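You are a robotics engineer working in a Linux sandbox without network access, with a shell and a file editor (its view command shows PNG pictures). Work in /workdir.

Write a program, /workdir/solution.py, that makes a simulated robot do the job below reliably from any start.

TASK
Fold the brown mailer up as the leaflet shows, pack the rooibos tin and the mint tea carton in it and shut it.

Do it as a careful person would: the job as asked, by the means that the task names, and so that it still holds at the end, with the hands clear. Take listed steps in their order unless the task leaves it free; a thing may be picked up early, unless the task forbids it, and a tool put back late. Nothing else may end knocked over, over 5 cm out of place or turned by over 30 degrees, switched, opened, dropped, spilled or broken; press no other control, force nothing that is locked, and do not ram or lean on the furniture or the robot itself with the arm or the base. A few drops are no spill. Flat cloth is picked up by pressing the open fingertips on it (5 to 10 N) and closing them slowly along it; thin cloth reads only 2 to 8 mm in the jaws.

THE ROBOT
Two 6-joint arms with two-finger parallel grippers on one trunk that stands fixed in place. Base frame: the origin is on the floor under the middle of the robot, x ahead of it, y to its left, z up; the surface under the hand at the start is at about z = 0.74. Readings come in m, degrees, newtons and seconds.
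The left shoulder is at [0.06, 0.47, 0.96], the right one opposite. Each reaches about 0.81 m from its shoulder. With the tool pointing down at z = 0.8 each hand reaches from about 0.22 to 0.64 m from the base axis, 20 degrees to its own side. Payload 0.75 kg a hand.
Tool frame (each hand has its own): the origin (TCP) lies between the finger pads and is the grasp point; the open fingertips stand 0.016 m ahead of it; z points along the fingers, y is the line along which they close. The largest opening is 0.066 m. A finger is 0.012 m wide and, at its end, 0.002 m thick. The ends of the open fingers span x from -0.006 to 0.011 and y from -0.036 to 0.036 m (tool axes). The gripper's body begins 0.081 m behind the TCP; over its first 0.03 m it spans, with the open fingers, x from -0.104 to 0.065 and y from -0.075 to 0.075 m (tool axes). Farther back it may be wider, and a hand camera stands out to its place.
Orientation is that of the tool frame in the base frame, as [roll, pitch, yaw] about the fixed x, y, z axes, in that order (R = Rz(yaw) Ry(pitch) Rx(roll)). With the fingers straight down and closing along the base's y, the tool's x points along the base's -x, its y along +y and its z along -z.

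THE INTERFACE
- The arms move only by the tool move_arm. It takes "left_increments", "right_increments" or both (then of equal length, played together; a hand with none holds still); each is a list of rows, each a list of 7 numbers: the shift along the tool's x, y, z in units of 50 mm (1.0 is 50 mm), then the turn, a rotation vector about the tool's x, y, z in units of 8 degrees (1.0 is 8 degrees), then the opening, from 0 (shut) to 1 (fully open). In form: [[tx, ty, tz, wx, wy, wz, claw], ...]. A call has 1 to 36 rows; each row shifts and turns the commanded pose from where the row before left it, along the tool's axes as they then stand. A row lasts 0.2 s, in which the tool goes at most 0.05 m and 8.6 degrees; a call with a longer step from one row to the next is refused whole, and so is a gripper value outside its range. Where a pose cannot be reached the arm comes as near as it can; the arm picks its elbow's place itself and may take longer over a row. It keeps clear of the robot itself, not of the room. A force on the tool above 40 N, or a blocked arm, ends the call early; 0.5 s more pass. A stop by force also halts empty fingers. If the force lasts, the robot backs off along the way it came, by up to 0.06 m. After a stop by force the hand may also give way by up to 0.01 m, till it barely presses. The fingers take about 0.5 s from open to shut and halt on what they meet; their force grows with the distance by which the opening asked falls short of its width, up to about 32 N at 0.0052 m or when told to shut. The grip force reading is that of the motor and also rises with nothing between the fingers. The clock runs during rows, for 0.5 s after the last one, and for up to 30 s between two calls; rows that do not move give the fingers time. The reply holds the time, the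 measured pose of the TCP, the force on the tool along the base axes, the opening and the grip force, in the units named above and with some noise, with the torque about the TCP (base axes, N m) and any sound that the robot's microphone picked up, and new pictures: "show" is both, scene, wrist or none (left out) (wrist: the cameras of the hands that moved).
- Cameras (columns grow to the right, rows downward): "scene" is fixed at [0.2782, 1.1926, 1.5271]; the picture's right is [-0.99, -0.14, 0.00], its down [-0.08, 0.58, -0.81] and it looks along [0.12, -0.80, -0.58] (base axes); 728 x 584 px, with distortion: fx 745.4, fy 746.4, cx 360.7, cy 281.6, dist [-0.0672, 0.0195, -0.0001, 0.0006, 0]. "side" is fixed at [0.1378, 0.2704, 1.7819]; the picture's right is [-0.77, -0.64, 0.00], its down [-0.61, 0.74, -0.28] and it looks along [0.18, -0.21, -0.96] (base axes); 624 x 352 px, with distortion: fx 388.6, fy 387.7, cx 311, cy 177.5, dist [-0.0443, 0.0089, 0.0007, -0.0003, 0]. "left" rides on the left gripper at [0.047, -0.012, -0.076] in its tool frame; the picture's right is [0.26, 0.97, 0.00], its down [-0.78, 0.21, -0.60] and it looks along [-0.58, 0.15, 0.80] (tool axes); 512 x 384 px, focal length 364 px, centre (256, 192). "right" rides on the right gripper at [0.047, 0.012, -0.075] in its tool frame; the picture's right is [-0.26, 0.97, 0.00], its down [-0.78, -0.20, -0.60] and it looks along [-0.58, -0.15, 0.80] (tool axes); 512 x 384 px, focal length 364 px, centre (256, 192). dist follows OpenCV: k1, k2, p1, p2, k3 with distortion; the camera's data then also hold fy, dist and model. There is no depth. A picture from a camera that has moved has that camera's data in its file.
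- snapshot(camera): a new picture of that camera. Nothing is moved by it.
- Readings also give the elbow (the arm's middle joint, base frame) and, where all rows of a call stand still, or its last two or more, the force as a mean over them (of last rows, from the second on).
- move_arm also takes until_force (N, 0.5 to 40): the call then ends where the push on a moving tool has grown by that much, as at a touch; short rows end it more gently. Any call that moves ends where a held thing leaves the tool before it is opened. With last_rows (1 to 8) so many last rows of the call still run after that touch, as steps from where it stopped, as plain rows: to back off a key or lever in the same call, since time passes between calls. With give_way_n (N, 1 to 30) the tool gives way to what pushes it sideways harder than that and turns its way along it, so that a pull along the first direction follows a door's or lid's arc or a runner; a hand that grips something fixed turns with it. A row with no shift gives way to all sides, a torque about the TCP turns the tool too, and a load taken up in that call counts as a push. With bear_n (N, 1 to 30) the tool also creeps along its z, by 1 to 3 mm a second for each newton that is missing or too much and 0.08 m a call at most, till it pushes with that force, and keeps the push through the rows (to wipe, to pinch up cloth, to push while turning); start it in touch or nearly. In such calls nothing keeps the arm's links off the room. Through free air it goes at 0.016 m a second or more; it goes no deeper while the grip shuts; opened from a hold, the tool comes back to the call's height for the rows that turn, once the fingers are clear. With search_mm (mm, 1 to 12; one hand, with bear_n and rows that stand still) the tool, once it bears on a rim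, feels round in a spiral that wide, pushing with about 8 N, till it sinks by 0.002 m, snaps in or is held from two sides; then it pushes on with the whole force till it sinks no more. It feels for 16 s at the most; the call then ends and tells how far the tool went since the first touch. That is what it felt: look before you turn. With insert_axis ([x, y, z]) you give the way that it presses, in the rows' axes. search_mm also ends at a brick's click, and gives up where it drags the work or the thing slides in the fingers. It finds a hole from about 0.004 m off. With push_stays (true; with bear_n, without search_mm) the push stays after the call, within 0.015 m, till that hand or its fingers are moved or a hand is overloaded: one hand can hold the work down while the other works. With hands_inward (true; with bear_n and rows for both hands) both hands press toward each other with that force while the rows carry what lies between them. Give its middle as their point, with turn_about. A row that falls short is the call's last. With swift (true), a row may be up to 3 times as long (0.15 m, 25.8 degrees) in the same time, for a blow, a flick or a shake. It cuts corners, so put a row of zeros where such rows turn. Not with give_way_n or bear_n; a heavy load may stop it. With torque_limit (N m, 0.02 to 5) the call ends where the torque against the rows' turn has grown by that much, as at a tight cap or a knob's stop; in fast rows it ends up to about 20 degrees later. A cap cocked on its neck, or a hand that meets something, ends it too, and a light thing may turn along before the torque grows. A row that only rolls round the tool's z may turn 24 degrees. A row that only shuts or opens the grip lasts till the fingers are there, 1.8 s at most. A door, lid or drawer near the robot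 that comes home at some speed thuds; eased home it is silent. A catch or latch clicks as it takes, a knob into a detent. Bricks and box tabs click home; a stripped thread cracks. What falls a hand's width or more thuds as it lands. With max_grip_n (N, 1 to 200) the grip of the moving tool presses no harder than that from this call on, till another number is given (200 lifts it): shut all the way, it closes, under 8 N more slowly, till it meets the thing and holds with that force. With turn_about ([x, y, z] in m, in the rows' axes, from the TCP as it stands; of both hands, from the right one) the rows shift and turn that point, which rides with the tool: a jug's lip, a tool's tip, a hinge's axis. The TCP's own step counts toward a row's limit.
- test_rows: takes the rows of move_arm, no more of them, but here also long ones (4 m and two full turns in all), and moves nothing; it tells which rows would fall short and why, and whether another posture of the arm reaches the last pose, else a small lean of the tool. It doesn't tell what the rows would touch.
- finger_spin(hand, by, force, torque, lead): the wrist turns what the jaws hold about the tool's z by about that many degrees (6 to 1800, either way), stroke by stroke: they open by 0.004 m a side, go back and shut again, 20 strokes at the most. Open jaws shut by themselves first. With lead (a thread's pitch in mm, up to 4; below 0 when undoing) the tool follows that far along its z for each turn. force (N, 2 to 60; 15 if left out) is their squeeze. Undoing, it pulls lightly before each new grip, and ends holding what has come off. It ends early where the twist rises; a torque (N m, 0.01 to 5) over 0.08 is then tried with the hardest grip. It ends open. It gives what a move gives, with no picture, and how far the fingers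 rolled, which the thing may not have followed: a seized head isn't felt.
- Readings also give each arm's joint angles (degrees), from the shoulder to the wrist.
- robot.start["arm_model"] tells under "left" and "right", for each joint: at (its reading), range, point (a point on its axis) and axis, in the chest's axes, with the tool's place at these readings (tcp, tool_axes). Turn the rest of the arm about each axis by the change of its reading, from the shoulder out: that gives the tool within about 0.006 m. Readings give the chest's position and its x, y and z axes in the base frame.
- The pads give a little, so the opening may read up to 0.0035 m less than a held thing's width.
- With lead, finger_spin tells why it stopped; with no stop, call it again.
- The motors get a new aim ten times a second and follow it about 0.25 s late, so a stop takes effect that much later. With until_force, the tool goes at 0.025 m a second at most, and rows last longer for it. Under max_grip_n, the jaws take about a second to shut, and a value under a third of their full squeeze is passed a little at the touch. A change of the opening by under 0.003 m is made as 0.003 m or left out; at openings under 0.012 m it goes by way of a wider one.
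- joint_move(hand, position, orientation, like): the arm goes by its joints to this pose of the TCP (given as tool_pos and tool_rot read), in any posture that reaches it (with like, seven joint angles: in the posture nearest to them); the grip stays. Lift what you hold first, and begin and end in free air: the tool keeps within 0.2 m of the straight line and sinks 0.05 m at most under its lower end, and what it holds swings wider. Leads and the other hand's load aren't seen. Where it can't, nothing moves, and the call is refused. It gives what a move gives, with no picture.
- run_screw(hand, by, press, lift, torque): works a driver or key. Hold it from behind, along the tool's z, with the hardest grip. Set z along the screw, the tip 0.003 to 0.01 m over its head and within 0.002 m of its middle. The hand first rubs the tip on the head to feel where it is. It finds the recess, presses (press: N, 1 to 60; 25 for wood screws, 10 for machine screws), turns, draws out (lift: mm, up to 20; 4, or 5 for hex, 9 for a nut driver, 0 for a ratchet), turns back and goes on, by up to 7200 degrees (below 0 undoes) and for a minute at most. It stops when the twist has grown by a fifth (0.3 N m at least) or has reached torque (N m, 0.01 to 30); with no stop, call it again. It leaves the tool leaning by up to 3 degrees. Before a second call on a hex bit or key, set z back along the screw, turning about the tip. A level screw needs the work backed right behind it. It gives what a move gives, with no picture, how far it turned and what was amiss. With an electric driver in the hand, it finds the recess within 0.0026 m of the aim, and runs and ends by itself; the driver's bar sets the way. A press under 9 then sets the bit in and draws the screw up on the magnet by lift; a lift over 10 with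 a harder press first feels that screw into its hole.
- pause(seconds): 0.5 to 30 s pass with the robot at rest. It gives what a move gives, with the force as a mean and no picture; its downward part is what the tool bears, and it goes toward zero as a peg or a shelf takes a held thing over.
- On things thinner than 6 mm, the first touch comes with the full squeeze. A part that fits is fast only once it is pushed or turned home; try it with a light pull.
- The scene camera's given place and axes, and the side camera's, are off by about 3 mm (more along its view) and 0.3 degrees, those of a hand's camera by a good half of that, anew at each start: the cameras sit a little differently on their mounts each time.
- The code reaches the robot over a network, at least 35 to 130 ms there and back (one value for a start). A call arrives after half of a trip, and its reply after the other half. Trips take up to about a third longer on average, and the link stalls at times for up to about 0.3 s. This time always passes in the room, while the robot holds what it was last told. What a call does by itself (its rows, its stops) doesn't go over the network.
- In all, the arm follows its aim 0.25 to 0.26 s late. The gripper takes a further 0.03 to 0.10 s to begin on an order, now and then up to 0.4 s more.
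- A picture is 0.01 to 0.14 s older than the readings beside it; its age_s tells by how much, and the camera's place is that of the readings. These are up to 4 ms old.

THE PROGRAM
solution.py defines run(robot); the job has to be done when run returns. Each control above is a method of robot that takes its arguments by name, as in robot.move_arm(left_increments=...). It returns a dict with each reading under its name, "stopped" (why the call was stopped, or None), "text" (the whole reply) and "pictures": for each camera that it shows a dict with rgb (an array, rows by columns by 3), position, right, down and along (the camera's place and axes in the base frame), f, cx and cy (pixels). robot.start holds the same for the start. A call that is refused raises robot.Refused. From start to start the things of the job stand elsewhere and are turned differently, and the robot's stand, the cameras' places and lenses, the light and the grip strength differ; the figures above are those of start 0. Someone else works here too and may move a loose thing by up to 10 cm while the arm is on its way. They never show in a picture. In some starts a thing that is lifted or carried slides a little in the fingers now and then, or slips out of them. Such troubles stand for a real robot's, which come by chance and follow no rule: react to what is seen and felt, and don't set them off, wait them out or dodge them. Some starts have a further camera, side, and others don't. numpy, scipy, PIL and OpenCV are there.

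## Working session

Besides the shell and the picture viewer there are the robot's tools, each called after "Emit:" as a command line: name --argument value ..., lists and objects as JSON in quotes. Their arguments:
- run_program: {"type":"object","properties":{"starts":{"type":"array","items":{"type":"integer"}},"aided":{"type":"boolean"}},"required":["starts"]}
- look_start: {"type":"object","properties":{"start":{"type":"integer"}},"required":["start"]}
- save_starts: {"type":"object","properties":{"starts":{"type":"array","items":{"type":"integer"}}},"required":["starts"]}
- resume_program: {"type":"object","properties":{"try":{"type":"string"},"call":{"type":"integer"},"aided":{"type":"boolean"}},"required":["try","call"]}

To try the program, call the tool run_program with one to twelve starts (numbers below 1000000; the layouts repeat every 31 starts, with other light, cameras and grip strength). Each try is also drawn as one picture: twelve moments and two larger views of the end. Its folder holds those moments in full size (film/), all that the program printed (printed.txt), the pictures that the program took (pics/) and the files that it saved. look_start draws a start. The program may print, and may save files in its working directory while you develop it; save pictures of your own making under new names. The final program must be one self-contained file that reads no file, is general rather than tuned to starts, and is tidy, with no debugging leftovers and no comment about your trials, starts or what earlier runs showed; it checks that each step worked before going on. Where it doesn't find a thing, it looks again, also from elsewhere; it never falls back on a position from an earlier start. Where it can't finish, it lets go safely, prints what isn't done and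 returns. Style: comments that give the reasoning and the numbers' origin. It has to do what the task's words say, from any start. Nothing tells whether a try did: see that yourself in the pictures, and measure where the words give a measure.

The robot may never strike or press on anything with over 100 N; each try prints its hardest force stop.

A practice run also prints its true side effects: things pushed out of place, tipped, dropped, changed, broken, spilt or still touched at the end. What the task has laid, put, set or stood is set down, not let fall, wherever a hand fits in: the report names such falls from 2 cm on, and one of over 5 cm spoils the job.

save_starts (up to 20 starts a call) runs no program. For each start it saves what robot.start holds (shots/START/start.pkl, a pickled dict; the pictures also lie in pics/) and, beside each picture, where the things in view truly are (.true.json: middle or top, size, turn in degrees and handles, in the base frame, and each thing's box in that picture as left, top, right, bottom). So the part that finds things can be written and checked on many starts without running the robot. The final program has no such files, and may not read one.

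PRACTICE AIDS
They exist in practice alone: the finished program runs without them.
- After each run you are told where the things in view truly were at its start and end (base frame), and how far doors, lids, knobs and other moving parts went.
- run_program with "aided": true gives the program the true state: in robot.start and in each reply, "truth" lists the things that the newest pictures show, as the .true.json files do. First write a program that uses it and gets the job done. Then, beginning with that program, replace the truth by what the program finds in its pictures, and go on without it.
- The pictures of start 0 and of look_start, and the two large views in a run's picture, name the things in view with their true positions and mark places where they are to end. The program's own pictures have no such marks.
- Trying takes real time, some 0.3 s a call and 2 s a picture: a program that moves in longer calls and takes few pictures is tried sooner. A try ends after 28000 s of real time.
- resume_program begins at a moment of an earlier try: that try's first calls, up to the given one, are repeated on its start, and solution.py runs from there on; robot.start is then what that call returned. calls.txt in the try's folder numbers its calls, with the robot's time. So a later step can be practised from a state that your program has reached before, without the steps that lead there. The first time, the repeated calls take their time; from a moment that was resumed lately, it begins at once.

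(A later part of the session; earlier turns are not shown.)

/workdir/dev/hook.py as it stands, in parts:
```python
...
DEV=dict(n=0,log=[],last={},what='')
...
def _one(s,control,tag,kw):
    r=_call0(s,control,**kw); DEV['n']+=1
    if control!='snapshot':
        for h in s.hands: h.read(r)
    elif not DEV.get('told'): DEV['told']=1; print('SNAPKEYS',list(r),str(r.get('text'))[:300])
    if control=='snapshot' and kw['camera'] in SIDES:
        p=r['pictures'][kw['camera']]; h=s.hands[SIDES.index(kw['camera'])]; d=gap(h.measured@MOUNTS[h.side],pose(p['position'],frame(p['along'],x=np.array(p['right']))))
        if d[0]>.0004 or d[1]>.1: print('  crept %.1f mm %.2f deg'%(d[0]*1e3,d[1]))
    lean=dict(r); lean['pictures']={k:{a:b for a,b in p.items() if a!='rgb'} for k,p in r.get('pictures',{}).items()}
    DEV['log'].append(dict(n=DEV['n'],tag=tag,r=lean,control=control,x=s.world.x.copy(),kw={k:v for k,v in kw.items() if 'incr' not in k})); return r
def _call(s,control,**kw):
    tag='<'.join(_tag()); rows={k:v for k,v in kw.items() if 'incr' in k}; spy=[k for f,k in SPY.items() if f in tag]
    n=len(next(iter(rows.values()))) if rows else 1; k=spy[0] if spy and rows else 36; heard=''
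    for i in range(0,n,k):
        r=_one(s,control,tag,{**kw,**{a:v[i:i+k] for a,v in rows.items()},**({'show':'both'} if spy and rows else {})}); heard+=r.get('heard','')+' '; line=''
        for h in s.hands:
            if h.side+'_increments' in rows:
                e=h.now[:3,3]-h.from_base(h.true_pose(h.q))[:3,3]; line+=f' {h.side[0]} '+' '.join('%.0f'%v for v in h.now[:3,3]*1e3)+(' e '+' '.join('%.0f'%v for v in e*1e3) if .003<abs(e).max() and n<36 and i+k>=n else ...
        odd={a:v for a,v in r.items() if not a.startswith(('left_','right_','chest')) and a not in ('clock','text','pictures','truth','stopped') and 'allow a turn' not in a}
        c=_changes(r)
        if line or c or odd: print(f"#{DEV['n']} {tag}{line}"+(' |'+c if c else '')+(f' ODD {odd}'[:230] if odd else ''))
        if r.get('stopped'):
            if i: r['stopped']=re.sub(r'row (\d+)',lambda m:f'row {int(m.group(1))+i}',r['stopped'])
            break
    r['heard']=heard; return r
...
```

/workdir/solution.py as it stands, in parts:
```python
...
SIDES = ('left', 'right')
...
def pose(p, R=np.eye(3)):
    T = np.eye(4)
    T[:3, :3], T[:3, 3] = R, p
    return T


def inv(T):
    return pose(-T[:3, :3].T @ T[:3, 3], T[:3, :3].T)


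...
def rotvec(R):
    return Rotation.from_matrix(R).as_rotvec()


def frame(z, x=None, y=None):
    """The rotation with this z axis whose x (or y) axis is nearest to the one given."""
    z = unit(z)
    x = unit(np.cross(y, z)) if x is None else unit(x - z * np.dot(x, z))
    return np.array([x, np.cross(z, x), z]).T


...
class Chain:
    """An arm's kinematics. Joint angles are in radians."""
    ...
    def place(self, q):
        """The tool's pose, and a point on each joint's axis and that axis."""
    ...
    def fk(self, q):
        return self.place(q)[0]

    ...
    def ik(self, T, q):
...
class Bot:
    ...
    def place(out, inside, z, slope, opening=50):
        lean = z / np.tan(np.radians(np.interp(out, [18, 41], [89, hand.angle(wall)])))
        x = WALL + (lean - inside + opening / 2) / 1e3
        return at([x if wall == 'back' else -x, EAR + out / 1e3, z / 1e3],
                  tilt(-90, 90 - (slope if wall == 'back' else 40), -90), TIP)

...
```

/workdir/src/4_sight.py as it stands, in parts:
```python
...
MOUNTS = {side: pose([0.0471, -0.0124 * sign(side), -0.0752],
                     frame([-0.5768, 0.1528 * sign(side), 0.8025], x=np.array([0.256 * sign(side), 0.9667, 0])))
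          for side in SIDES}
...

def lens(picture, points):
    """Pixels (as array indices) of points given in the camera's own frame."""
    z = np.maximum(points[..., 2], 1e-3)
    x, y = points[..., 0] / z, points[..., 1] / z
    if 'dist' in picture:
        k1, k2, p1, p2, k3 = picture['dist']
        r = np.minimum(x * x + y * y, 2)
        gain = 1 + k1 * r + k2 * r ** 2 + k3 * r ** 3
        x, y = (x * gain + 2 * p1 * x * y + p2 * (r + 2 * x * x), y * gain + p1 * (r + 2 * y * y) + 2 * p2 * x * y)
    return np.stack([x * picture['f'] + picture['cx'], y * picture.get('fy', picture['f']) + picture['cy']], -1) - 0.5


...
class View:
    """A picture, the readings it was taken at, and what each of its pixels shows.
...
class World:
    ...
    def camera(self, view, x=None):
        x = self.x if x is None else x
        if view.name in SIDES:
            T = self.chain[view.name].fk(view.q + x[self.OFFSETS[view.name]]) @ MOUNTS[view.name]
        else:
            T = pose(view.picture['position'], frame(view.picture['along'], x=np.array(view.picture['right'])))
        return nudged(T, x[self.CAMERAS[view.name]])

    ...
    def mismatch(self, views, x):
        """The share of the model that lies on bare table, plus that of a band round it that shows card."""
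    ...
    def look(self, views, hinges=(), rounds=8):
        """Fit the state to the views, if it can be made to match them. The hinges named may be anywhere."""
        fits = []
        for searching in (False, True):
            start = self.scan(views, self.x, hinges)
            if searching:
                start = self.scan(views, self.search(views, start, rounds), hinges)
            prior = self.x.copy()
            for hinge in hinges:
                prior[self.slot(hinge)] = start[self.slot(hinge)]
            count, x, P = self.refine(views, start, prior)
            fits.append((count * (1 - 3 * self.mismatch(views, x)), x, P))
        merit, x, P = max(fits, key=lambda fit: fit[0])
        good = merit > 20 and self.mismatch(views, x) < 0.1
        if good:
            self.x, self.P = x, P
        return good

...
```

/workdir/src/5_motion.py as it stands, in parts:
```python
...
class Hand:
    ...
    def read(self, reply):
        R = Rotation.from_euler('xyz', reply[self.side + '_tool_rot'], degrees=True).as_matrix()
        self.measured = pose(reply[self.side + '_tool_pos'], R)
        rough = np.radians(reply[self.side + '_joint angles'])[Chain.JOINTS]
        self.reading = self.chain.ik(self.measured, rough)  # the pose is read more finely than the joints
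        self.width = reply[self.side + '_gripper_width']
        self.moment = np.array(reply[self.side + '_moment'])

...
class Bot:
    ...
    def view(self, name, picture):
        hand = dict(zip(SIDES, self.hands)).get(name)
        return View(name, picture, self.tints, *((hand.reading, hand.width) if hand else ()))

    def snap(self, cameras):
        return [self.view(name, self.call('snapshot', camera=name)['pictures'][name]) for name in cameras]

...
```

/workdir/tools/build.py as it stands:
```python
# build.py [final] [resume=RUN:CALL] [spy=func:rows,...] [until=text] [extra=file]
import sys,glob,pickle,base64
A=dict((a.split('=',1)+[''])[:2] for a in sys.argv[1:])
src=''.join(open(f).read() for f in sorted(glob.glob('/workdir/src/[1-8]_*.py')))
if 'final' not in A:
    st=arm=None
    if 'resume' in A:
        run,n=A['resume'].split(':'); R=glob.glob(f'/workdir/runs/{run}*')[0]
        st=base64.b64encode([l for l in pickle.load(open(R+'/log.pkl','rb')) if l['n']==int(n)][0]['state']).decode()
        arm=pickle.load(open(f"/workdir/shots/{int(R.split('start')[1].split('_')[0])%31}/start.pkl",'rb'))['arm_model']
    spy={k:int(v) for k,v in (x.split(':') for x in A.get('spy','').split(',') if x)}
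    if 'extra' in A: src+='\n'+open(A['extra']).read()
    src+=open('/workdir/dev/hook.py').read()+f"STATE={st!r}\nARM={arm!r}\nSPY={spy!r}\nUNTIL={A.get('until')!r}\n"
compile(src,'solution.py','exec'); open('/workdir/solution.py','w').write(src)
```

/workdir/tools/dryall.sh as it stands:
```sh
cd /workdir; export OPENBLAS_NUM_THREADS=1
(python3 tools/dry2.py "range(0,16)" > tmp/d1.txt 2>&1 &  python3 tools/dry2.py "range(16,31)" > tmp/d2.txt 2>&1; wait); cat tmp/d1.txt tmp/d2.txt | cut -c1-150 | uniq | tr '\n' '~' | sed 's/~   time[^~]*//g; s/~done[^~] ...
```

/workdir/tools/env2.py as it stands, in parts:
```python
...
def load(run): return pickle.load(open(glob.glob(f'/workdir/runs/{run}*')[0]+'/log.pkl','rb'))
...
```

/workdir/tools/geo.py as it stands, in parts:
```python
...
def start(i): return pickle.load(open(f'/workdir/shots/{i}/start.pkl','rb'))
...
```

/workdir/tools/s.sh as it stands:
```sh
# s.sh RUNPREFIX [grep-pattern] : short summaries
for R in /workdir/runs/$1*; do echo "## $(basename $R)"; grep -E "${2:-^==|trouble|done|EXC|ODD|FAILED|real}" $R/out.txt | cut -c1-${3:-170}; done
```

Emit:
run_program --starts '[2]' --aided true

```text
start 2: the program ran to its end; ended at 5 s after 5 calls; force stops 0; side effects: none; picture: runs/076_start2/film.png
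truly, at the start (base frame, m): brown mailer middle [0.322, -0.033, 0.741], turned -61.0 degrees; rooibos tin middle [0.361, 0.34, 0.749], turned 55.0 degrees; brown mailer inside top [0.325, -0.031, 0.743], turned -61.0 degrees; mint tea carton middle [0.502, -0.291, 0.749], turned 86.0 degrees; brown mailer left back ear middle [0.339, 0.114, 0.741], turned to 0.0 degrees (shut 90.0, open 0.0); brown mailer right outer wall middle [0.385, -0.147, 0.741], turned to -0.0 degrees (shut 90.0, open 0.0); brown mailer right front ear middle [0.304, -0.18, 0.741], turned to -0.0 degrees (shut 90.0, open 0.0); brown mailer left wall top middle [0.241, 0.111, 0.741], turned to 0.0 degrees (shut 90.0, open 0.0); brown mailer left lid wing middle [0.421, 0.148, 0.741], turned to 0.0 degrees (shut 90.0, open 0.0); brown mailer left outer wall middle [0.258, 0.08, 0.741], turned to -0.0 degrees (shut 90.0, open 0.0); brown mailer left inner wall middle [0.225, 0.141, 0.741], turned to 0.0 degrees (shut 90.0, open 0.0); brown mailer right wall top middle [0.402, -0.177, 0.741], turned to 0.0 degrees (shut 90.0, open 0.0); brown mailer front wall middle [0.245, -0.076, 0.741], turned to 0.0 degrees (shut 90.0, open 0.0); brown mailer right inner wall middle [0.419, -0.207, 0.741], turned to 0.0 degrees (shut 90.0, open 0.0); brown mailer right back ear middle [0.456, -0.096, 0.741], turned to 0.0 degrees (shut 90.0, open 0.0); brown mailer back wall middle [0.399, 0.01, 0.741], turned to -0.0 degrees (shut 90.0, open 0.0)
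truly, at the end (base frame, m): brown mailer middle [0.322, -0.033, 0.741], turned -61.0 degrees; rooibos tin middle [0.361, 0.34, 0.749], turned 55.0 degrees; brown mailer inside top [0.325, -0.031, 0.743], turned -61.0 degrees; mint tea carton middle [0.502, -0.291, 0.749], turned 86.0 degrees; brown mailer right front ear middle [0.304, -0.18, 0.741], turned to -0.0 degrees (shut 90.0, open 0.0); brown mailer left back ear middle [0.339, 0.114, 0.741], turned to 0.0 degrees (shut 90.0, open 0.0); brown mailer left wall top middle [0.241, 0.111, 0.741], turned to 0.0 degrees (shut 90.0, open 0.0); brown mailer left outer wall middle [0.258, 0.08, 0.741], turned to -0.0 degrees (shut 90.0, open 0.0); brown mailer left inner wall middle [0.225, 0.141, 0.741], turned to 0.0 degrees (shut 90.0, open 0.0); brown mailer right outer wall middle [0.385, -0.147, 0.741], turned to -0.0 degrees (shut 90.0, open 0.0); brown mailer right wall top middle [0.402, -0.177, 0.741], turned to 0.0 degrees (shut 90.0, open 0.0); brown mailer left lid wing middle [0.421, 0.148, 0.741], turned to 0.0 degrees (shut 90.0, open 0.0); brown mailer front wall middle [0.245, -0.076, 0.741], turned to 0.0 degrees (shut 90.0, open 0.0); brown mailer right inner wall middle [0.419, -0.207, 0.741], turned to 0.0 degrees (shut 90.0, open 0.0); brown mailer left front ear middle [0.188, 0.029, 0.741], turned to -0.0 degrees (shut 90.0, open 0.0); brown mailer back wall middle [0.399, 0.01, 0.741], turned to -0.0 degrees (shut 90.0, open 0.0)
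truly, parts that move: brown mailer left back ear turns from 90 (shut) to 0 (open) degrees: 0 at the start, 0 to 0 on the way, 0 at the end; brown mailer right outer wall turns from 90 (shut) to 0 (open) degrees: -0 at the start, -0 to -0 on the way, -0 at the end; brown mailer right front ear turns from 90 (shut) to 0 (open) degrees: -0 at the start, -0 to -0 on the way, -0 at the end; brown mailer left wall top turns from 90 (shut) to 0 (open) degrees: 0 at the start, 0 to 0 on the way, 0 at the end; brown mailer left lid wing turns from 90 (shut) to 0 (open) degrees: 0 at the start, 0 to 0 on the way, 0 at the end; brown mailer left outer wall turns from 90 (shut) to 0 (open) degrees: -0 at the start, -0 to -0 on the way, -0 at the end; brown mailer left inner wall turns from 90 (shut) to 0 (open) degrees: 0 at the start, 0 to 0 on the way, 0 at the end; brown mailer right wall top turns from 90 (shut) to 0 (open) degrees: 0 at the start, 0 to 0 on the way, 0 at the end
```

```bash
cd /workdir; cat runs/076_start2/out.txt | cut -c1-600
```

```text
== find the mailer from #0 t=0
  look ok sc+si mis 0.00 1s box(325 -35 29)
#1 survey l 48 156 198 w65.9 r -108 122 200 w65.9 | rooi(361 340 0 55) mint(502 -291 0 86) box(322 -33 29)
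SNAPKEYS ['stopped', 'text', 'taken', 'truth', 'pictures'] taken
#2 survey ODD {'taken': ''}
#3 survey ODD {'taken': ''}
  look ok sc+si mis 0.00 1s box(325 -34 29) err(3 -1 0)
  crept 2.5 mm 0.09 deg
#4 survey ODD {'taken': ''}
#5 survey ODD {'taken': ''}
  look ok le mis 0.00 0s box(324 -32 29) err(2 1 0)
EXC TypeError("can't multiply sequence by non-int of type 'numpy.bool'") ['run:1859', 'attempt:1933', 'attempt:1845', '<lambda>:1820', 'survey:1801']
real 06:52:04 6
```

```bash
cd /workdir; python3 - <<'E'
import re
p='src/5_motion.py'; s=open(p).read()
s=s.replace("""        hand = dict(zip(SIDES, self.hands)).get(name)
        return View(name, picture, self.tints, *((hand.reading, hand.width) if hand else ()))
""","""        if name not in SIDES:
            return View(name, picture, self.tints)
        # The arm may have crept since its last readings, so its joints are taken from the camera's place.
        hand = self.hands[SIDES.index(name)]
        q = hand.chain.ik(given_pose(picture) @ inv(MOUNTS[name]), hand.reading)
        return View(name, picture, self.tints, q, hand.width)
""")
open(p,'w').write(s)
p='src/4_sight.py'; s=open(p).read()
s=s.replace("""            T = pose(view.picture['position'], frame(view.picture['along'], x=np.array(view.picture['right'])))
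""","""            T = given_pose(view.picture)
""")
s=s.replace("""def lens(picture, points):""","""def given_pose(picture):
    return pose(picture['position'], frame(picture['along'], x=np.array(picture['right'])))


def lens(picture, points):""")
s=s.replace("good = merit > 20 and self.mismatch(views, x) < 0.1","good = bool(merit > 20 and self.mismatch(views, x) < 0.1)")
open(p,'w').write(s)
p='dev/hook.py'; s=open(p).read()
s=s.replace("""    elif not DEV.get('told'): DEV['told']=1; print('SNAPKEYS',list(r),str(r.get('text'))[:300])
""","").replace("('clock','text','pictures','truth','stopped')","('clock','text','pictures','truth','stopped','taken')").replace("if d[0]>.0004 or d[1]>.1:","if d[0]>.0015 or d[1]>.5:")
open(p,'w').write(s)
E
python3 tools/build.py final; python3 - <<'E'
import sys,pickle,numpy as np
sys.path.insert(0,'/workdir')
from solution import *
out=[]
for i in range(31):
    s=pickle.load(open(f'/workdir/shots/{i}/start.pkl','rb'))
    for side in SIDES:
        T=pose(s[side+'_tool_pos'],Rotation.from_euler('xyz',s[side+'_tool_rot'],degrees=True).as_matrix())
        D=inv(T@MOUNTS[side])@given_pose(s['pictures'][side]); out.append([*D[:3,3]*1e3,*np.degrees(rotvec(D[:3,:3]))])
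out=np.array(out); np.set_printoptions(precision=2,suppress=True)
for k in (0,1): print(out[k::2].mean(0),out[k::2].std(0))
E
python3 tools/build.py; sh tools/dryall.sh | grep -v OK | head -5
```

```text
[ 0.2  -0.79  0.95  0.   -0.01  0.01] [0.78 0.78 0.62 0.06 0.06 0.06]
[ 0.1  -0.02 -0.05 -0.   -0.    0.  ] [0.23 0.21 0.16 0.06 0.06 0.05]
start 26 tin -> [0.61 0.2 ] 0
trouble: the left hand cannot reach [0.634 0.2   0.87 ]
not done, with all that follows it: pack the rooibos tin (it has not held after four tries)
```

```bash
cd /workdir; python3 - <<'E'
import sys,pickle,numpy as np
sys.path.insert(0,'/workdir')
from solution import *
np.set_printoptions(precision=2,suppress=True,linewidth=200)
for i in (0,1,2,3,4,5,18,21,23):
    s=pickle.load(open(f'/workdir/shots/{i}/start.pkl','rb')); o=[]
    for side in SIDES:
        T=pose(s[side+'_tool_pos'],Rotation.from_euler('xyz',s[side+'_tool_rot'],degrees=True).as_matrix())
        D=inv(T)@given_pose(s['pictures'][side]); o+=[*(D[:3,3]-MOUNTS[side][:3,3])*1e3, s['pictures'][side]['f']]
    print(i,np.array(o))
print({k:v for k,v in s['pictures']['left'].items() if k!='rgb'})
import glob
for f in sorted(glob.glob('/workdir/runs/0[3-7]*start18*/log.pkl'))[-3:]:
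    L=pickle.load(open(f,'rb')); o=[]
    for l in L:
        r=l['r']
        if 'left' in r.get('pictures',{}) and 'left_tool_pos' in r:
            T=pose(r['left_tool_pos'],Rotation.from_euler('xyz',r['left_tool_rot'],degrees=True).as_matrix())
            D=inv(T)@given_pose(r['pictures']['left']); o.append((D[:3,3]-MOUNTS['left'][:3,3])*1e3)
    if o: print(f,len(o),np.mean(o,0),np.std(o,0))
E
```

```text
0 [  0.36   1.22   0.99 364.4    0.03   0.21  -0.01 364.4 ]
1 [  1.35   0.24   1.31 364.4    0.33   0.37  -0.26 364.4 ]
2 [  1.61  -0.43   1.5  364.4    0.43   0.01  -0.   364.4 ]
3 [  0.66  -0.95   1.26 364.4    0.14  -0.04  -0.18 364.4 ]
4 [ -0.63   0.7    0.92 364.4    0.02   0.25   0.11 364.4 ]
5 [  0.3    0.99   1.21 364.4    0.13   0.32  -0.1  364.4 ]
18 [ -1.26   0.44   1.49 364.4   -0.36   0.15  -0.18 364.4 ]
21 [  0.84   0.86   1.11 364.4    0.43   0.36   0.12 364.4 ]
23 [  1.52  -0.26   1.42 364.4    0.27  -0.14  -0.04 364.4 ]
{'position': array([0.27, 0.14, 1.12]), 'right': array([-0.26,  0.97,  0.01]), 'down': array([0.78, 0.2 , 0.59]), 'along': array([ 0.57,  0.16, -0.8 ]), 'f': 364.4, 'cx': 256.0, 'cy': 192.0, 'age_s': 0.11}
/workdir/runs/072_start18/log.pkl 12 [0.82 0.58 1.34] [0.22 0.55 0.31]
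/workdir/runs/073_start18/log.pkl 13 [-0.67  0.33  1.4 ] [0.52 0.24 0.25]
/workdir/runs/074_start18/log.pkl 7 [-0.75  0.35  1.52] [0.31 0.24 0.14]
```

```bash
cd /workdir; python3 - <<'E'
import sys,pickle,numpy as np,glob
sys.path.insert(0,'/workdir')
from solution import *
np.set_printoptions(precision=2,suppress=True,linewidth=200)
def rp(r,side): return pose(r[side+'_tool_pos'],Rotation.from_euler('xyz',r[side+'_tool_rot'],degrees=True).as_matrix())
for st in (18,5,21,23):
  s=pickle.load(open(f'/workdir/shots/{st}/start.pkl','rb'))
  for side in SIDES:
    ch=Chain(s['arm_model'][side],s['chest position']); o=[]
    for f in sorted(glob.glob(f'/workdir/runs/0*start{st}*/log.pkl'))[-14:]:
      for l in pickle.load(open(f,'rb')):
        r=l['r'] if isinstance(l,dict) and 'r' in l else None
        if r and side in r.get('pictures',{}) and side+'_tool_pos' in r:
            T=rp(r,side); C=given_pose(r['pictures'][side])@inv(MOUNTS[side]); F=ch.fk(np.radians(r[side+'_joint angles'])[Chain.JOINTS])
            o.append(np.r_[T[:3,3]-C[:3,3],F[:3,3]-C[:3,3]]*1e3)
    C=given_pose(s['pictures'][side])@inv(MOUNTS[side])
    if o: print(st,side,len(o),'meas-cam, fk-cam',np.mean(o,0),np.std(o,0),'| start',(rp(s,side)[:3,3]-C[:3,3])*1e3,(ch.tool[:3,3]-C[:3,3])*1e3)
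E
```

```text
18 left 203 meas-cam, fk-cam [-1.01 -0.66  1.32 -1.03 -0.56  1.31] [0.16 0.2  0.16 0.28 0.26 0.32] | start [-1.21 -0.36  1.53] [-0.91 -0.46  1.43]
18 right 157 meas-cam, fk-cam [-0.16  0.16  0.12 -0.15  0.27  0.05] [0.16 0.15 0.2  0.28 0.24 0.34] | start [-0.35 -0.07 -0.19] [-0.25 -0.27 -0.09]
5 left 47 meas-cam, fk-cam [ 0.15 -1.31  1.29  0.22 -1.24  1.35] [0.16 0.15 0.15 0.29 0.28 0.3 ] | start [ 0.44 -1.08  1.26] [ 0.34 -1.08  1.36]
5 right 79 meas-cam, fk-cam [ 0.04 -0.21 -0.03 -0.02 -0.15 -0.01] [0.18 0.16 0.18 0.28 0.22 0.25] | start [ 0.17 -0.39 -0.07] [ 0.17 -0.49  0.03]
21 left 24 meas-cam, fk-cam [ 0.7  -0.98  1.2   0.8  -1.    1.09] [0.17 0.17 0.15 0.27 0.26 0.34] | start [ 0.85 -0.89  1.09] [ 0.85 -1.09  1.09]
21 right 24 meas-cam, fk-cam [ 0.17 -0.32 -0.09 -0.01 -0.25 -0.27] [0.16 0.18 0.15 0.21 0.27 0.24] | start [ 0.29 -0.43  0.04] [ 0.19 -0.43 -0.26]
23 left 115 meas-cam, fk-cam [1.5  0.06 1.44 1.35 0.15 1.37] [0.16 0.17 0.16 0.23 0.23 0.3 ] | start [1.46 0.4  1.4 ] [1.26 0.4  1.4 ]
23 right 225 meas-cam, fk-cam [ 0.3   0.02  0.06  0.12  0.15 -0.05] [0.16 0.17 0.2  0.29 0.24 0.34] | start [ 0.28  0.24 -0.06] [ 0.28  0.24 -0.06]
```

```bash
cd /workdir; python3 - <<'E'
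p='src/5_motion.py'; s=open(p).read()
a=s.index("        if name not in SIDES:\n            return View"); b=s.index("    def snap(")
s=s[:a]+"""        hand = dict(zip(SIDES, self.hands)).get(name)
        return View(name, picture, self.tints, *((hand.reading, hand.width) if hand else ()))

"""+s[b:]
open(p,'w').write(s)
p='src/4_sight.py'; s=open(p).read()
s=s.replace("""            T = given_pose(view.picture)
""","""            T = pose(view.picture['position'], frame(view.picture['along'], x=np.array(view.picture['right'])))
""")
s=s.replace("""def given_pose(picture):
    return pose(picture['position'], frame(picture['along'], x=np.array(picture['right'])))


""","")
open(p,'w').write(s)
p='dev/hook.py'; s=open(p).read()
a=s.index("        p=r['pictures'][kw['camera']]"); b=s.index("    lean=dict(r)")
s=s[:a]+"""        p=r['pictures'][kw['camera']]; h=s.hands[SIDES.index(kw['camera'])]; d=(h.measured@MOUNTS[h.side])[:3,3]-p['position']; d=d-DEV.setdefault('b'+h.side,d)
        if abs(d).max()>.0009: print('  crept',(d*1e3).round(1))
"""+s[b:]
open(p,'w').write(s)
E
python3 tools/build.py
```

```text
(no output)
```

Emit:
run_program --starts '[2]' --aided true

```text
start 2: the program ran to its end; ended at 892 s after 316 calls; force stops 1, the hardest at 40 N; side effects: none; picture: runs/077_start2/film.png
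truly, at the start (base frame, m): brown mailer middle [0.322, -0.033, 0.741], turned -61.0 degrees; rooibos tin middle [0.361, 0.34, 0.749], turned 55.0 degrees; brown mailer inside top [0.325, -0.031, 0.743], turned -61.0 degrees; mint tea carton middle [0.502, -0.291, 0.749], turned 86.0 degrees; brown mailer left back ear middle [0.339, 0.114, 0.741], turned to 0.0 degrees (shut 90.0, open 0.0); brown mailer right outer wall middle [0.385, -0.147, 0.741], turned to -0.0 degrees (shut 90.0, open 0.0); brown mailer right front ear middle [0.304, -0.18, 0.741], turned to -0.0 degrees (shut 90.0, open 0.0); brown mailer left wall top middle [0.241, 0.111, 0.741], turned to 0.0 degrees (shut 90.0, open 0.0); brown mailer left lid wing middle [0.421, 0.148, 0.741], turned to 0.0 degrees (shut 90.0, open 0.0); brown mailer left outer wall middle [0.258, 0.08, 0.741], turned to -0.0 degrees (shut 90.0, open 0.0); brown mailer left inner wall middle [0.225, 0.141, 0.741], turned to 0.0 degrees (shut 90.0, open 0.0); brown mailer right wall top middle [0.402, -0.177, 0.741], turned to 0.0 degrees (shut 90.0, open 0.0); brown mailer front wall middle [0.245, -0.076, 0.741], turned to 0.0 degrees (shut 90.0, open 0.0); brown mailer right inner wall middle [0.419, -0.207, 0.741], turned to 0.0 degrees (shut 90.0, open 0.0); brown mailer right back ear middle [0.456, -0.096, 0.741], turned to 0.0 degrees (shut 90.0, open 0.0); brown mailer back wall middle [0.399, 0.01, 0.741], turned to -0.0 degrees (shut 90.0, open 0.0)
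truly, at the end (base frame, m): brown mailer middle [0.377, -0.014, 0.741], turned -90.0 degrees; rooibos tin middle [0.361, 0.394, 0.749], turned 0.0 degrees; brown mailer inside top [0.381, -0.014, 0.743], turned -90.0 degrees; mint tea carton middle [0.509, -0.323, 0.749], turned 180.0 degrees; brown mailer left lid wing middle [0.438, 0.096, 0.86], turned to -2.0 degrees (shut 90.0, open 0.0); brown mailer left inner wall middle [0.378, 0.185, 0.742], turned to 0.1 degrees (shut 90.0, open 0.0); brown mailer right lid wing middle [0.436, -0.125, 0.86], turned to -0.4 degrees (shut 90.0, open 0.0); brown mailer left wall top middle [0.378, 0.15, 0.742], turned to 0.0 degrees (shut 90.0, open 0.0); brown mailer right wall top middle [0.377, -0.11, 0.805], turned to 77.9 degrees (shut 90.0, open 0.0); brown mailer right outer wall middle [0.377, -0.113, 0.773], turned to 89.7 degrees (shut 90.0, open 0.0); brown mailer right inner wall middle [0.377, -0.106, 0.775], turned to 101.3 degrees (shut 90.0, open 0.0); brown mailer right front ear middle [0.344, -0.109, 0.772], turned to 89.5 degrees (shut 90.0, open 0.0); brown mailer right back ear middle [0.409, -0.11, 0.772], turned to 89.5 degrees (shut 90.0, open 0.0); brown mailer left outer wall middle [0.378, 0.116, 0.742], turned to 0.1 degrees (shut 90.0, open 0.0); brown mailer left back ear middle [0.41, 0.077, 0.772], turned to 98.2 degrees (shut 90.0, open 0.0); brown mailer left front ear middle [0.345, 0.077, 0.772], turned to 98.0 degrees (shut 90.0, open 0.0)
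truly, parts that move: brown mailer left back ear turns from 90 (shut) to 0 (open) degrees: 0 at the start, -27.8 to 172 on the way, 98.2 at the end; brown mailer right outer wall turns from 90 (shut) to 0 (open) degrees: -0 at the start, -0.1 to 91.9 on the way, 89.7 at the end; brown mailer right front ear turns from 90 (shut) to 0 (open) degrees: -0 at the start, -21.5 to 172 on the way, 89.5 at the end; brown mailer left wall top turns from 90 (shut) to 0 (open) degrees: 0 at the start, -0.3 to 0.4 on the way, 0 at the end; brown mailer left lid wing turns from 90 (shut) to 0 (open) degrees: 0 at the start, -18.9 to 24.8 on the way, -2 at the end; brown mailer left outer wall turns from 90 (shut) to 0 (open) degrees: -0 at the start, -0.1 to 0.8 on the way, 0.1 at the end; brown mailer left inner wall turns from 90 (shut) to 0 (open) degrees: 0 at the start, 0 to 0.2 on the way, 0.1 at the end; brown mailer right wall top turns from 90 (shut) to 0 (open) degrees: 0 at the start, -0.8 to 80.6 on the way, 77.9 at the end
```

```bash
cd /workdir; sh tools/s.sh 077 "^==|trouble|done|EXC|ODD|look|real|crept" 190
```

```text
## 077_start2
== find the mailer from #0 t=0
  look ok sc+si mis 0.00 1s box(325 -35 29)
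  look ok sc+si mis 0.00 1s box(325 -34 29) err(3 -1 0)
  look ok le mis 0.00 1s box(324 -32 29) err(2 1 0)
  look ok ri mis 0.00 1s box(324 -32 29) err(2 1 0)
  look ok le mis 0.00 0s box(323 -30 29) err(1 3 0)
  look ok ri mis 0.00 0s box(322 -31 29) err(-0 2 0)
  look ok le mis 0.00 0s box(321 -30 29) err(-1 3 0)
  look ok ri mis 0.00 0s box(321 -31 29) err(-1 2 0)
  look ok le mis 0.00 0s box(321 -30 29) err(-1 3 0)
  look ok ri mis 0.00 0s box(321 -30 29) err(-1 3 0)
  look ok le mis 0.00 1s box(322 -30 29) err(-0 3 0)
  look ok ri mis 0.00 1s box(322 -30 29) err(-0 3 0)
  look ok sc+si mis 0.00 1s box(322 -30 29) err(-0 3 0)
  look ok le mis 0.06 1s box(321 -30 29) err(-1 3 0)
  look ok ri mis 0.00 1s box(322 -30 29) err(-0 3 0)
  look ok le+ri+sc mis 0.00 1s box(322 -30 29) err(0 3 0)
== put the rooibos tin aside from #26 t=30
  look ok le+ri+sc mis 0.00 1s box(323 -30 30) err(1 3 1)
== put the mint tea carton aside from #41 t=58
  look ok le+ri+sc mis 0.00 1s box(323 -30 29) err(1 3 0)
== raise the back wall from #56 t=90
  look ok le+ri+sc mis 0.00 1s box(323 -29 30) err(1 4 1)
  look ok le+ri+sc mis 0.00 1s box(317 -7 4) err(2 4 0)
  look ok le+ri+sc mis 0.01 1s box(316 -7 4) err(1 4 0)
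  look ok le+ri+sc mis 0.00 1s box(311 -2 1) err(1 4 1)
  look ok le+ri+sc mis 0.00 1s box(311 -1 -0) err(0 4 1) Lwing=22/24
  look ok le+ri+sc mis 0.03 2s box(311 -7 -1) err(1 4 1) back=88 Lbear=-16/-14 Lwing=1/2 Rbear=-14/-14
== lift the front wall from #99 t=213
  look ok le+ri+sc mis 0.02 1s box(311 -7 -2) err(1 4 0)
  look ok le+ri+sc mis 0.03 1s box(425 -6 -2) err(1 4 1)
  look ok le+ri+sc mis 0.03 2s box(425 -6 -2) err(1 4 1)
  look ok le+ri+sc mis 0.00 1s box(425 -5 -2) err(1 5 1)
  look ok le+ri+sc mis 0.04 1s box(444 -2 -1) err(1 5 1)
  look ok le+ri+sc mis 0.04 2s box(447 -3 -2) err(1 5 1) front=35 back=82
== raise the front wall from #133 t=297
#137 push_front<front_wall l -12 86 63 w65.2 | box(447 -10 -4) Lfear=-22 front=144 Rfear=-22 ODD {'stops so far': '1, the hardest at 40 N', 'stopped in row 20 (right hand)': 'the force on th
trouble: stopped in row 20 (right hand): the force on the tool passed its limit at 40 N (the readings are from after the stop); the commanded pose is now the measured one
#138 withdraw l -12 86 63 w65.5 r 24 44 18 w65.9 | Lfear=-18 Rfear=-18 ODD {'stops so far': '1, the hardest at 40 N'}
#139 withdraw l -11 248 119 w65.9 | box(481 0 -26) front=80 Rfear=-7 Lfear=-6 ODD {'stops so far': '1, the hardest at 40 N'}
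#140 withdraw r 9 249 122 w65.9 ODD {'stops so far': '1, the hardest at 40 N'}
#141 watch l -10 249 119 w65.9 r 10 249 122 w65.9 ODD {'stops so far': '1, the hardest at 40 N'}
  look ok le+ri+sc mis 0.01 2s box(481 5 -25) err(0 5 1) front=81/80 Lfear=-6/-6 Rfear=-7/-7
  look ok le+ri+sc mis 0.01 2s box(481 5 -25) err(0 5 1) front=81/80 Lfear=-6/-6 Rfear=-7/-7
== fold the left ears in from #144 t=337
#145 slide<ears l -1 197 90 w65.9 r 1 198 92 w65.9 ODD {'stops so far': '1, the hardest at 40 N'}
  look ok le+ri+sc mis 0.00 1s box(482 5 -26) err(1 5 0)
#149 slide<ears l -0 198 20 w65.9 r -3 201 19 w65.9 ODD {'stops so far': '1, the hardest at 40 N'}
#150 slide<ears l -152 142 49 w65.9 r 20 216 52 w65.9 | box(427 -2 -6) ODD {'stops so far': '1, the hardest at 40 N'}
#151 watch<slide l -2 249 119 w65.9 r 0 248 123 e 0 -2 3 w65.9 ODD {'stops so far': '1, the hardest at 40 N'}
  look ok le+ri+sc mis 0.00 1s box(427 3 -6) err(0 5 0)
  look ok le+ri+sc mis 0.00 2s box(427 3 -6) err(0 5 0)
#155 slide<ears l -0 198 89 w65.9 r 0 198 91 w65.9 ODD {'stops so far': '1, the hardest at 40 N'}
  look ok le+ri+sc mis 0.00 1s box(427 3 -6) err(0 5 -0)
#159 slide<ears l -1 197 20 w65.9 r -3 198 19 w65.9 ODD {'stops so far': '1, the hardest at 40 N'}
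#160 slide<ears l -41 191 51 w65.9 r 0 202 53 e 1 -2 3 w65.9 | box(411 -6 -3) ODD {'stops so far': '1, the hardest at 40 N'}
#161 watch<slide l -2 249 119 w65.9 r -0 248 124 e -0 -2 4 w65.9 ODD {'stops so far': '1, the hardest at 40 N'}
  look ok le+ri+sc mis 0.01 1s box(412 -2 -2) err(1 4 1)
#165 ears r -14 19 55 e 1 -1 6 w65.9 | back=77 ODD {'stops so far': '1, the hardest at 40 N'}
#166 hold<ears r -15 21 18 w65.9 ODD {'stops so far': '1, the hardest at 40 N'}
#167 pinch<fold_ear l -47 92 50 w43.2 | Lfear=114 ODD {'stops so far': '1, the hardest at 40 N'}
#168 pinch<fold_ear l -58 91 50 w4.0 | Lfear=172 front=89 ODD {'stops so far': '1, the hardest at 40 N'}
#169 fold_ear<ears l -60 174 59 w60.1 | front=80 Lfear=99 ODD {'stops so far': '1, the hardest at 40 N'}
#170 pinch<fold_ear l 48 95 46 w29.2 | Lbear=121 back=83 ODD {'stops so far': '1, the hardest at 40 N'}
#171 pinch<fold_ear l 55 94 47 w3.6 | Lbear=172 back=88 ODD {'stops so far': '1, the hardest at 40 N'}
#172 fold_ear<ears l 58 177 54 e -3 -1 -4 w59.4 | Lbear=99 ODD {'stops so far': '1, the hardest at 40 N'}
#173 ears l -12 250 119 e -3 -0 -1 w65.5 r 9 249 122 w65.9 ODD {'stops so far': '1, the hardest at 40 N'}
#174 watch l -10 249 118 w65.5 r 10 249 122 w65.9 ODD {'stops so far': '1, the hardest at 40 N'}
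  look ok le+ri+sc mis 0.03 1s box(412 -1 -2) err(1 5 1) Lfear=95/99 Lbear=99/99
== fold the right ears in from #177 t=415
#178 ears l -14 19 50 w65.5 ODD {'stops so far': '1, the hardest at 40 N'}
#179 hold<ears l -16 20 19 w65.5 ODD {'stops so far': '1, the hardest at 40 N'}
#180 pinch<fold_ear r -43 92 52 w50.0 | Rfear=110 ODD {'stops so far': '1, the hardest at 40 N'}
#181 pinch<fold_ear r -57 91 52 w4.7 | Rfear=172 front=88 ODD {'stops so far': '1, the hardest at 40 N'}
#182 fold_ear<ears r -59 173 62 w59.8 | front=80 Rfear=98 ODD {'stops so far': '1, the hardest at 40 N'}
#183 pinch<fold_ear r 52 93 48 w21.2 | Rbear=133 back=84 ODD {'stops so far': '1, the hardest at 40 N'}
#184 pinch<fold_ear r 57 93 48 w3.6 | Rbear=172 back=88 ODD {'stops so far': '1, the hardest at 40 N'}
#185 fold_ear<ears r 52 175 61 w60.1 | Rbear=99 ODD {'stops so far': '1, the hardest at 40 N'}
#186 ears l -11 248 118 w65.5 r 8 249 122 w65.9 ODD {'stops so far': '1, the hardest at 40 N'}
#187 watch l -9 248 120 w65.5 r 9 249 122 w65.9 ODD {'stops so far': '1, the hardest at 40 N'}
  look ok le+ri+sc mis 0.04 2s box(411 -1 -2) err(0 5 0) Rfear=101/98 Rbear=98/99
== roll the right wall in from #190 t=463
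#191 slide<side_wall l -2 197 88 w65.5 r 1 198 91 w65.9 ODD {'stops so far': '1, the hardest at 40 N'}
  look ok le+ri+sc mis 0.00 1s box(411 -1 -2) err(0 5 0)
#195 slide<side_wall l -2 199 20 w65.5 r -3 198 19 w65.9 ODD {'stops so far': '1, the hardest at 40 N'}
#196 slide<side_wall l -48 198 51 w65.5 r -33 198 52 w65.9 | box(384 -5 -1) ODD {'stops so far': '1, the hardest at 40 N'}
#197 watch<slide l -2 249 120 w65.5 r 0 249 122 w65.9 ODD {'stops so far': '1, the hardest at 40 N'}
  look ok le+ri+sc mis 0.03 1s box(384 -0 -1) err(-0 5 0)
  look ok le+ri+sc mis 0.03 2s box(384 -0 -1) err(-0 5 0)
#201 slide<side_wall l -2 199 88 w65.5 r 0 199 91 w65.9 ODD {'stops so far': '1, the hardest at 40 N'}
  look ok le+ri+sc mis 0.00 1s box(384 -1 -1) err(-0 4 0)
#205 slide<side_wall l -3 198 20 e -3 -1 0 w65.5 r -0 199 19 w65.9 ODD {'stops so far': '1, the hardest at 40 N'}
#206 slide<side_wall l -16 199 50 w65.5 r -10 197 53 e 1 -1 3 w65.9 | box(375 -4 -1) ODD {'stops so far': '1, the hardest at 40 N'}
#207 watch<slide l -2 250 120 w65.5 r 0 248 123 w65.9 ODD {'stops so far': '1, the hardest at 40 N'}
  look ok le+ri+sc mis 0.04 1s box(375 1 -0) err(-0 5 1)
#211 side_wall l -10 47 18 w0.0 | back=84 ODD {'stops so far': '1, the hardest at 40 N'}
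#212 stand_side<side_wall r -14 202 53 w65.9 ODD {'stops so far': '1, the hardest at 40 N'}
#213 pry<stand_side r -14 196 21 w65.9 ODD {'stops so far': '1, the hardest at 40 N'}
#214 pry<stand_side r -14 196 81 e 1 -4 4 w65.9 | box(375 -2 0) Rinner=16 ODD {'stops so far': '1, the hardest at 40 N'}
  look ok le+ri mis 0.02 1s box(374 4 0) err(-1 6 0) Rtop=1/-1 Rinner=14/16
#217 stand_side<side_wall r -5 206 72 w0.0 | Rinner=36 Rtop=11 Router=13 ODD {'stops so far': '1, the hardest at 40 N'}
#218 stand_side<side_wall r -11 92 80 w61.9 | Rtop=64 Rinner=28 Router=92 Rbear=112 ODD {'stops so far': '1, the hardest at 40 N'}
#219 stand_side<side_wall r -10 90 81 w61.9 | Rtop=67 Rinner=23 Router=87 Rbear=102 ODD {'stops so far': '1, the hardest at 40 N'}
#220 stand_side<side_wall r -10 186 117 e 0 -2 4 w61.9 | Rinner=19 Rtop=42 Router=53 ODD {'stops so far': '1, the hardest at 40 N'}
#221 roll_side<side_wall r 22 99 70 w65.9 | Rtop=72 Rinner=32 Rbear=99 Router=77 ODD {'stops so far': '1, the hardest at 40 N'}
#222 roll_side<side_wall r 20 86 51 e 3 -6 8 w30.6 | Rbear=94 Rinner=72 Router=90 Rfear=92 ODD {'stops so far': '1, the hardest at 40 N', 'stopped in row 13 (right hand)': 'the held thing le
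#223 roll_side<side_wall r 20 91 47 e 3 -1 5 w10.8 | box(375 2 0) Rbear=90 Rinner=105 Rfear=90 ODD {'stops so far': '1, the hardest at 40 N'}
#224 roll_side<side_wall r 18 92 47 e 1 -3 4 w9.0 | Rinner=109 Rtop=70 ODD {'stops so far': '1, the hardest at 40 N'}
#225 roll_side<side_wall r 18 93 47 e 1 -2 3 w8.6 ODD {'stops so far': '1, the hardest at 40 N'}
#226 roll_side<side_wall l -2 154 159 e 6 -8 31 w0.0 | box(374 1 0) TILT2 Rtop=72 front=82 ODD {'stops so far': '1, the hardest at 40 N'}
#227 roll_side<side_wall r 18 92 47 w8.3 | box(374 1 0) Rinner=106 Rtop=74 ODD {'stops so far': '1, the hardest at 40 N'}
#228 roll_side<side_wall r 18 91 47 w8.6 ODD {'stops so far': '1, the hardest at 40 N'}
#229 roll_side<side_wall r 18 91 46 w9.4 | Rinner=102 Rtop=78 ODD {'stops so far': '1, the hardest at 40 N'}
#230 roll_side<side_wall r 18 91 46 w10.4 ODD {'heard': 'click, click', 'stops so far': '1, the hardest at 40 N'}
#231 roll_side<side_wall r 18 89 45 w15.1 | box(376 4 -2) Rtop=81 ODD {'stops so far': '1, the hardest at 40 N'}
#232 roll_side<side_wall r -20 132 126 w35.3 | box(377 6 -1) Rtop=78 ODD {'stops so far': '1, the hardest at 40 N'}
#233 watch l 6 241 144 e 5 -9 24 w65.9 r -1 250 121 w65.9 ODD {'stops so far': '1, the hardest at 40 N'}
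  look ok le+ri+sc mis 0.02 1s box(378 9 -1) err(1 3 0) Rtop=90/78 Rinner=90/101
== roll the left wall in from #236 t=570
#237 side_wall r -10 48 18 w0.0 | front=88 back=88 ODD {'stops so far': '1, the hardest at 40 N'}
#238 stand_side<side_wall l -4 189 77 e 11 -14 26 w65.9 ODD {'stops so far': '1, the hardest at 40 N'}
#239 pry<stand_side l -5 171 49 e 10 -24 29 w65.9 ODD {'stops so far': '1, the hardest at 40 N'}
#240 pry<stand_side l -6 160 107 e 9 -12 30 w65.9 ODD {'stops so far': '1, the hardest at 40 N'}
  look ok le+ri mis 0.00 1s box(376 8 -1) err(-1 3 0) Ltop=4/-0 Linner=15 Rtop=90/78 Rinner=90/101
#243 stand_side<side_wall l 5 194 99 w0.0 ODD {'stops so far': '1, the hardest at 40 N'}
#244 stand_side<side_wall l -4 83 103 w61.9 | box(376 4 -1) ODD {'stops so far': '1, the hardest at 40 N'}
#245 stand_side<side_wall l -1 83 107 w61.9 ODD {'stops so far': '1, the hardest at 40 N'}
#246 stand_side<side_wall l -2 179 143 e 8 -10 30 w61.9 | Lwing=-0 ODD {'stops so far': '1, the hardest at 40 N'}
#247 roll_side<side_wall l 32 88 102 w65.9 ODD {'stops so far': '1, the hardest at 40 N'}
#248 roll_side<side_wall l 31 78 81 e 13 -14 38 w0.0 ODD {'stops so far': '1, the hardest at 40 N'}
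#249 roll_side<side_wall l 31 81 81 e 13 -15 38 w0.0 ODD {'stops so far': '1, the hardest at 40 N'}
trouble: the left hand has not got hold of the folded side (opening 0.0 mm)
#250 withdraw l 29 82 79 e 12 -13 35 w20.2 r -6 42 23 e 1 -3 4 w20.2 | box(376 0 -1) ODD {'stops so far': '1, the hardest at 40 N'}
#251 withdraw l 0 242 143 e 4 -8 23 w20.2 ODD {'stops so far': '1, the hardest at 40 N'}
#252 withdraw r 3 249 121 w20.2 ODD {'stops so far': '1, the hardest at 40 N'}
#253 watch l 1 241 142 e 5 -9 22 w65.5 r 4 249 119 w65.9 ODD {'stops so far': '1, the hardest at 40 N'}
  look ok le+ri+sc mis 0.01 1s box(377 4 -0) err(0 4 1) Linner=8/-0 Rtop=90/78 Rinner=90/101
== roll the left wall in from #256 t=651
#257 side_wall r -11 48 18 w0.0 ODD {'stops so far': '1, the hardest at 40 N'}
#258 stand_side<side_wall l -3 188 79 e 12 -15 28 w65.5 ODD {'stops so far': '1, the hardest at 40 N'}
#259 pry<stand_side l -4 171 50 e 11 -23 29 w65.5 ODD {'stops so far': '1, the hardest at 40 N'}
#260 pry<stand_side l -6 160 107 e 9 -12 30 w65.5 ODD {'stops so far': '1, the hardest at 40 N'}
  look ok le+ri mis 0.00 1s box(376 1 -1) err(-0 2 0) Ltop=0/-0 Linner=19 Rtop=90/78 Rinner=90/101
#263 stand_side<side_wall l 4 195 99 w0.0 ODD {'stops so far': '1, the hardest at 40 N'}
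#264 stand_side<side_wall l -6 83 103 w62.3 ODD {'stops so far': '1, the hardest at 40 N'}
#265 stand_side<side_wall l -2 84 108 w62.3 ODD {'stops so far': '1, the hardest at 40 N'}
#266 stand_side<side_wall l -3 180 143 e 7 -9 29 w62.3 ODD {'stops so far': '1, the hardest at 40 N'}
#267 roll_side<side_wall l 30 88 104 w65.9 ODD {'stops so far': '1, the hardest at 40 N'}
#268 roll_side<side_wall l 30 79 81 e 13 -13 39 w0.0 ODD {'stops so far': '1, the hardest at 40 N'}
#269 roll_side<side_wall l 30 82 82 e 12 -13 39 w0.0 ODD {'stops so far': '1, the hardest at 40 N'}
trouble: the left hand has not got hold of the folded side (opening 0.0 mm)
#270 withdraw l 29 83 81 e 11 -12 37 w20.2 r -7 41 23 e -0 -3 4 w20.2 | box(376 -8 -1) ODD {'stops so far': '1, the hardest at 40 N'}
#271 withdraw l 2 242 144 e 4 -8 24 w20.2 ODD {'stops so far': '1, the hardest at 40 N'}
#272 withdraw r 3 248 121 w20.2 ODD {'stops so far': '1, the hardest at 40 N'}
#273 watch l 1 242 141 e 4 -8 21 w65.9 r 2 249 120 w65.9 ODD {'stops so far': '1, the hardest at 40 N'}
  look ok le+ri+sc mis 0.01 1s box(377 -4 -0) err(0 4 -0) Ltop=-13/-0 Linner=16/-0 Rtop=90/78 Rinner=90/101
== roll the left wall in from #276 t=732
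#277 side_wall r -11 47 18 w0.0 ODD {'stops so far': '1, the hardest at 40 N'}
#278 stand_side<side_wall l -4 190 79 e 11 -13 28 w65.9 ODD {'stops so far': '1, the hardest at 40 N'}
#279 pry<stand_side l -4 170 50 e 11 -24 30 w65.9 ODD {'stops so far': '1, the hardest at 40 N'}
#280 pry<stand_side l -6 161 107 e 9 -10 30 w65.9 ODD {'stops so far': '1, the hardest at 40 N'}
  look ok le+ri mis 0.00 1s box(376 -5 -0) err(0 3 -0) Ltop=3/-0 Linner=17 Rtop=90/78 Rinner=90/101
#283 stand_side<side_wall l 3 196 99 w0.0 ODD {'stops so far': '1, the hardest at 40 N'}
#284 stand_side<side_wall l -5 84 103 w61.9 ODD {'stops so far': '1, the hardest at 40 N'}
#285 stand_side<side_wall l -2 83 107 w61.9 ODD {'stops so far': '1, the hardest at 40 N'}
#286 stand_side<side_wall l -4 180 143 e 6 -9 30 w61.9 ODD {'stops so far': '1, the hardest at 40 N'}
#287 roll_side<side_wall l 31 88 103 w65.9 ODD {'stops so far': '1, the hardest at 40 N'}
#288 roll_side<side_wall l 31 79 82 e 13 -13 39 w0.0 ODD {'stops so far': '1, the hardest at 40 N'}
#289 roll_side<side_wall l 31 82 82 e 14 -13 38 w0.0 ODD {'stops so far': '1, the hardest at 40 N'}
trouble: the left hand has not got hold of the folded side (opening 0.0 mm)
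#290 withdraw l 29 83 80 e 12 -12 36 w20.2 r -7 41 22 e -0 -3 4 w20.2 | box(377 -11 -1) ODD {'stops so far': '1, the hardest at 40 N'}
#291 withdraw l 5 242 144 e 5 -8 24 w20.2 ODD {'stops so far': '1, the hardest at 40 N'}
#292 withdraw r -1 248 120 w20.2 ODD {'stops so far': '1, the hardest at 40 N'}
#293 watch l 5 242 142 e 5 -8 22 w65.9 r -1 249 120 w65.9 ODD {'stops so far': '1, the hardest at 40 N'}
  look ok le+ri+sc mis 0.01 1s box(377 -7 -0) err(-0 4 -0) Ltop=-5/-0 Linner=9/0 Rtop=89/78 Rinner=90/101
== roll the left wall in from #296 t=812
#297 side_wall r -10 46 18 w0.0 ODD {'stops so far': '1, the hardest at 40 N'}
#298 stand_side<side_wall l -4 189 80 e 11 -14 29 w65.9 ODD {'stops so far': '1, the hardest at 40 N'}
#299 pry<stand_side l -4 172 50 e 11 -22 29 w65.9 ODD {'stops so far': '1, the hardest at 40 N'}
#300 pry<stand_side l -6 162 108 e 9 -11 30 w65.9 ODD {'stops so far': '1, the hardest at 40 N'}
  look ok le+ri mis 0.00 1s box(375 -9 -0) err(-1 3 -0) Ltop=2/-0 Linner=14 Rtop=89/78 Rinner=90/101
#303 stand_side<side_wall l 5 195 99 w0.0 ODD {'stops so far': '1, the hardest at 40 N'}
#304 stand_side<side_wall l -5 84 101 w61.9 | box(376 -13 0) ODD {'stops so far': '1, the hardest at 40 N'}
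#305 stand_side<side_wall l -1 83 108 w61.9 ODD {'stops so far': '1, the hardest at 40 N'}
#306 stand_side<side_wall l -2 180 143 e 8 -9 30 w61.9 ODD {'stops so far': '1, the hardest at 40 N'}
#307 roll_side<side_wall l 32 88 104 w65.9 ODD {'stops so far': '1, the hardest at 40 N'}
#308 roll_side<side_wall l 31 78 81 e 14 -14 39 w0.0 ODD {'stops so far': '1, the hardest at 40 N'}
#309 roll_side<side_wall l 31 81 83 e 13 -14 39 w0.0 ODD {'stops so far': '1, the hardest at 40 N'}
trouble: the left hand has not got hold of the folded side (opening 0.0 mm)
#310 withdraw l 30 83 81 e 13 -12 37 w20.2 r -6 40 22 e -0 -3 3 w20.2 ODD {'stops so far': '1, the hardest at 40 N'}
#311 withdraw l 5 242 144 e 6 -8 24 w20.2 ODD {'stops so far': '1, the hardest at 40 N'}
#312 withdraw r 1 249 119 w20.2 ODD {'stops so far': '1, the hardest at 40 N'}
#313 watch l 5 242 143 e 6 -8 23 w65.9 r 2 249 119 w65.9 ODD {'stops so far': '1, the hardest at 40 N'}
  look ok le+ri+sc mis 0.01 1s box(378 -10 0) err(1 4 0) Ltop=-9/0 Linner=11/0 Rtop=89/78 Rinner=90/101
not done, with all that follows it: roll the left wall in (it has not held after four tries)
real 06:55:37 611
```

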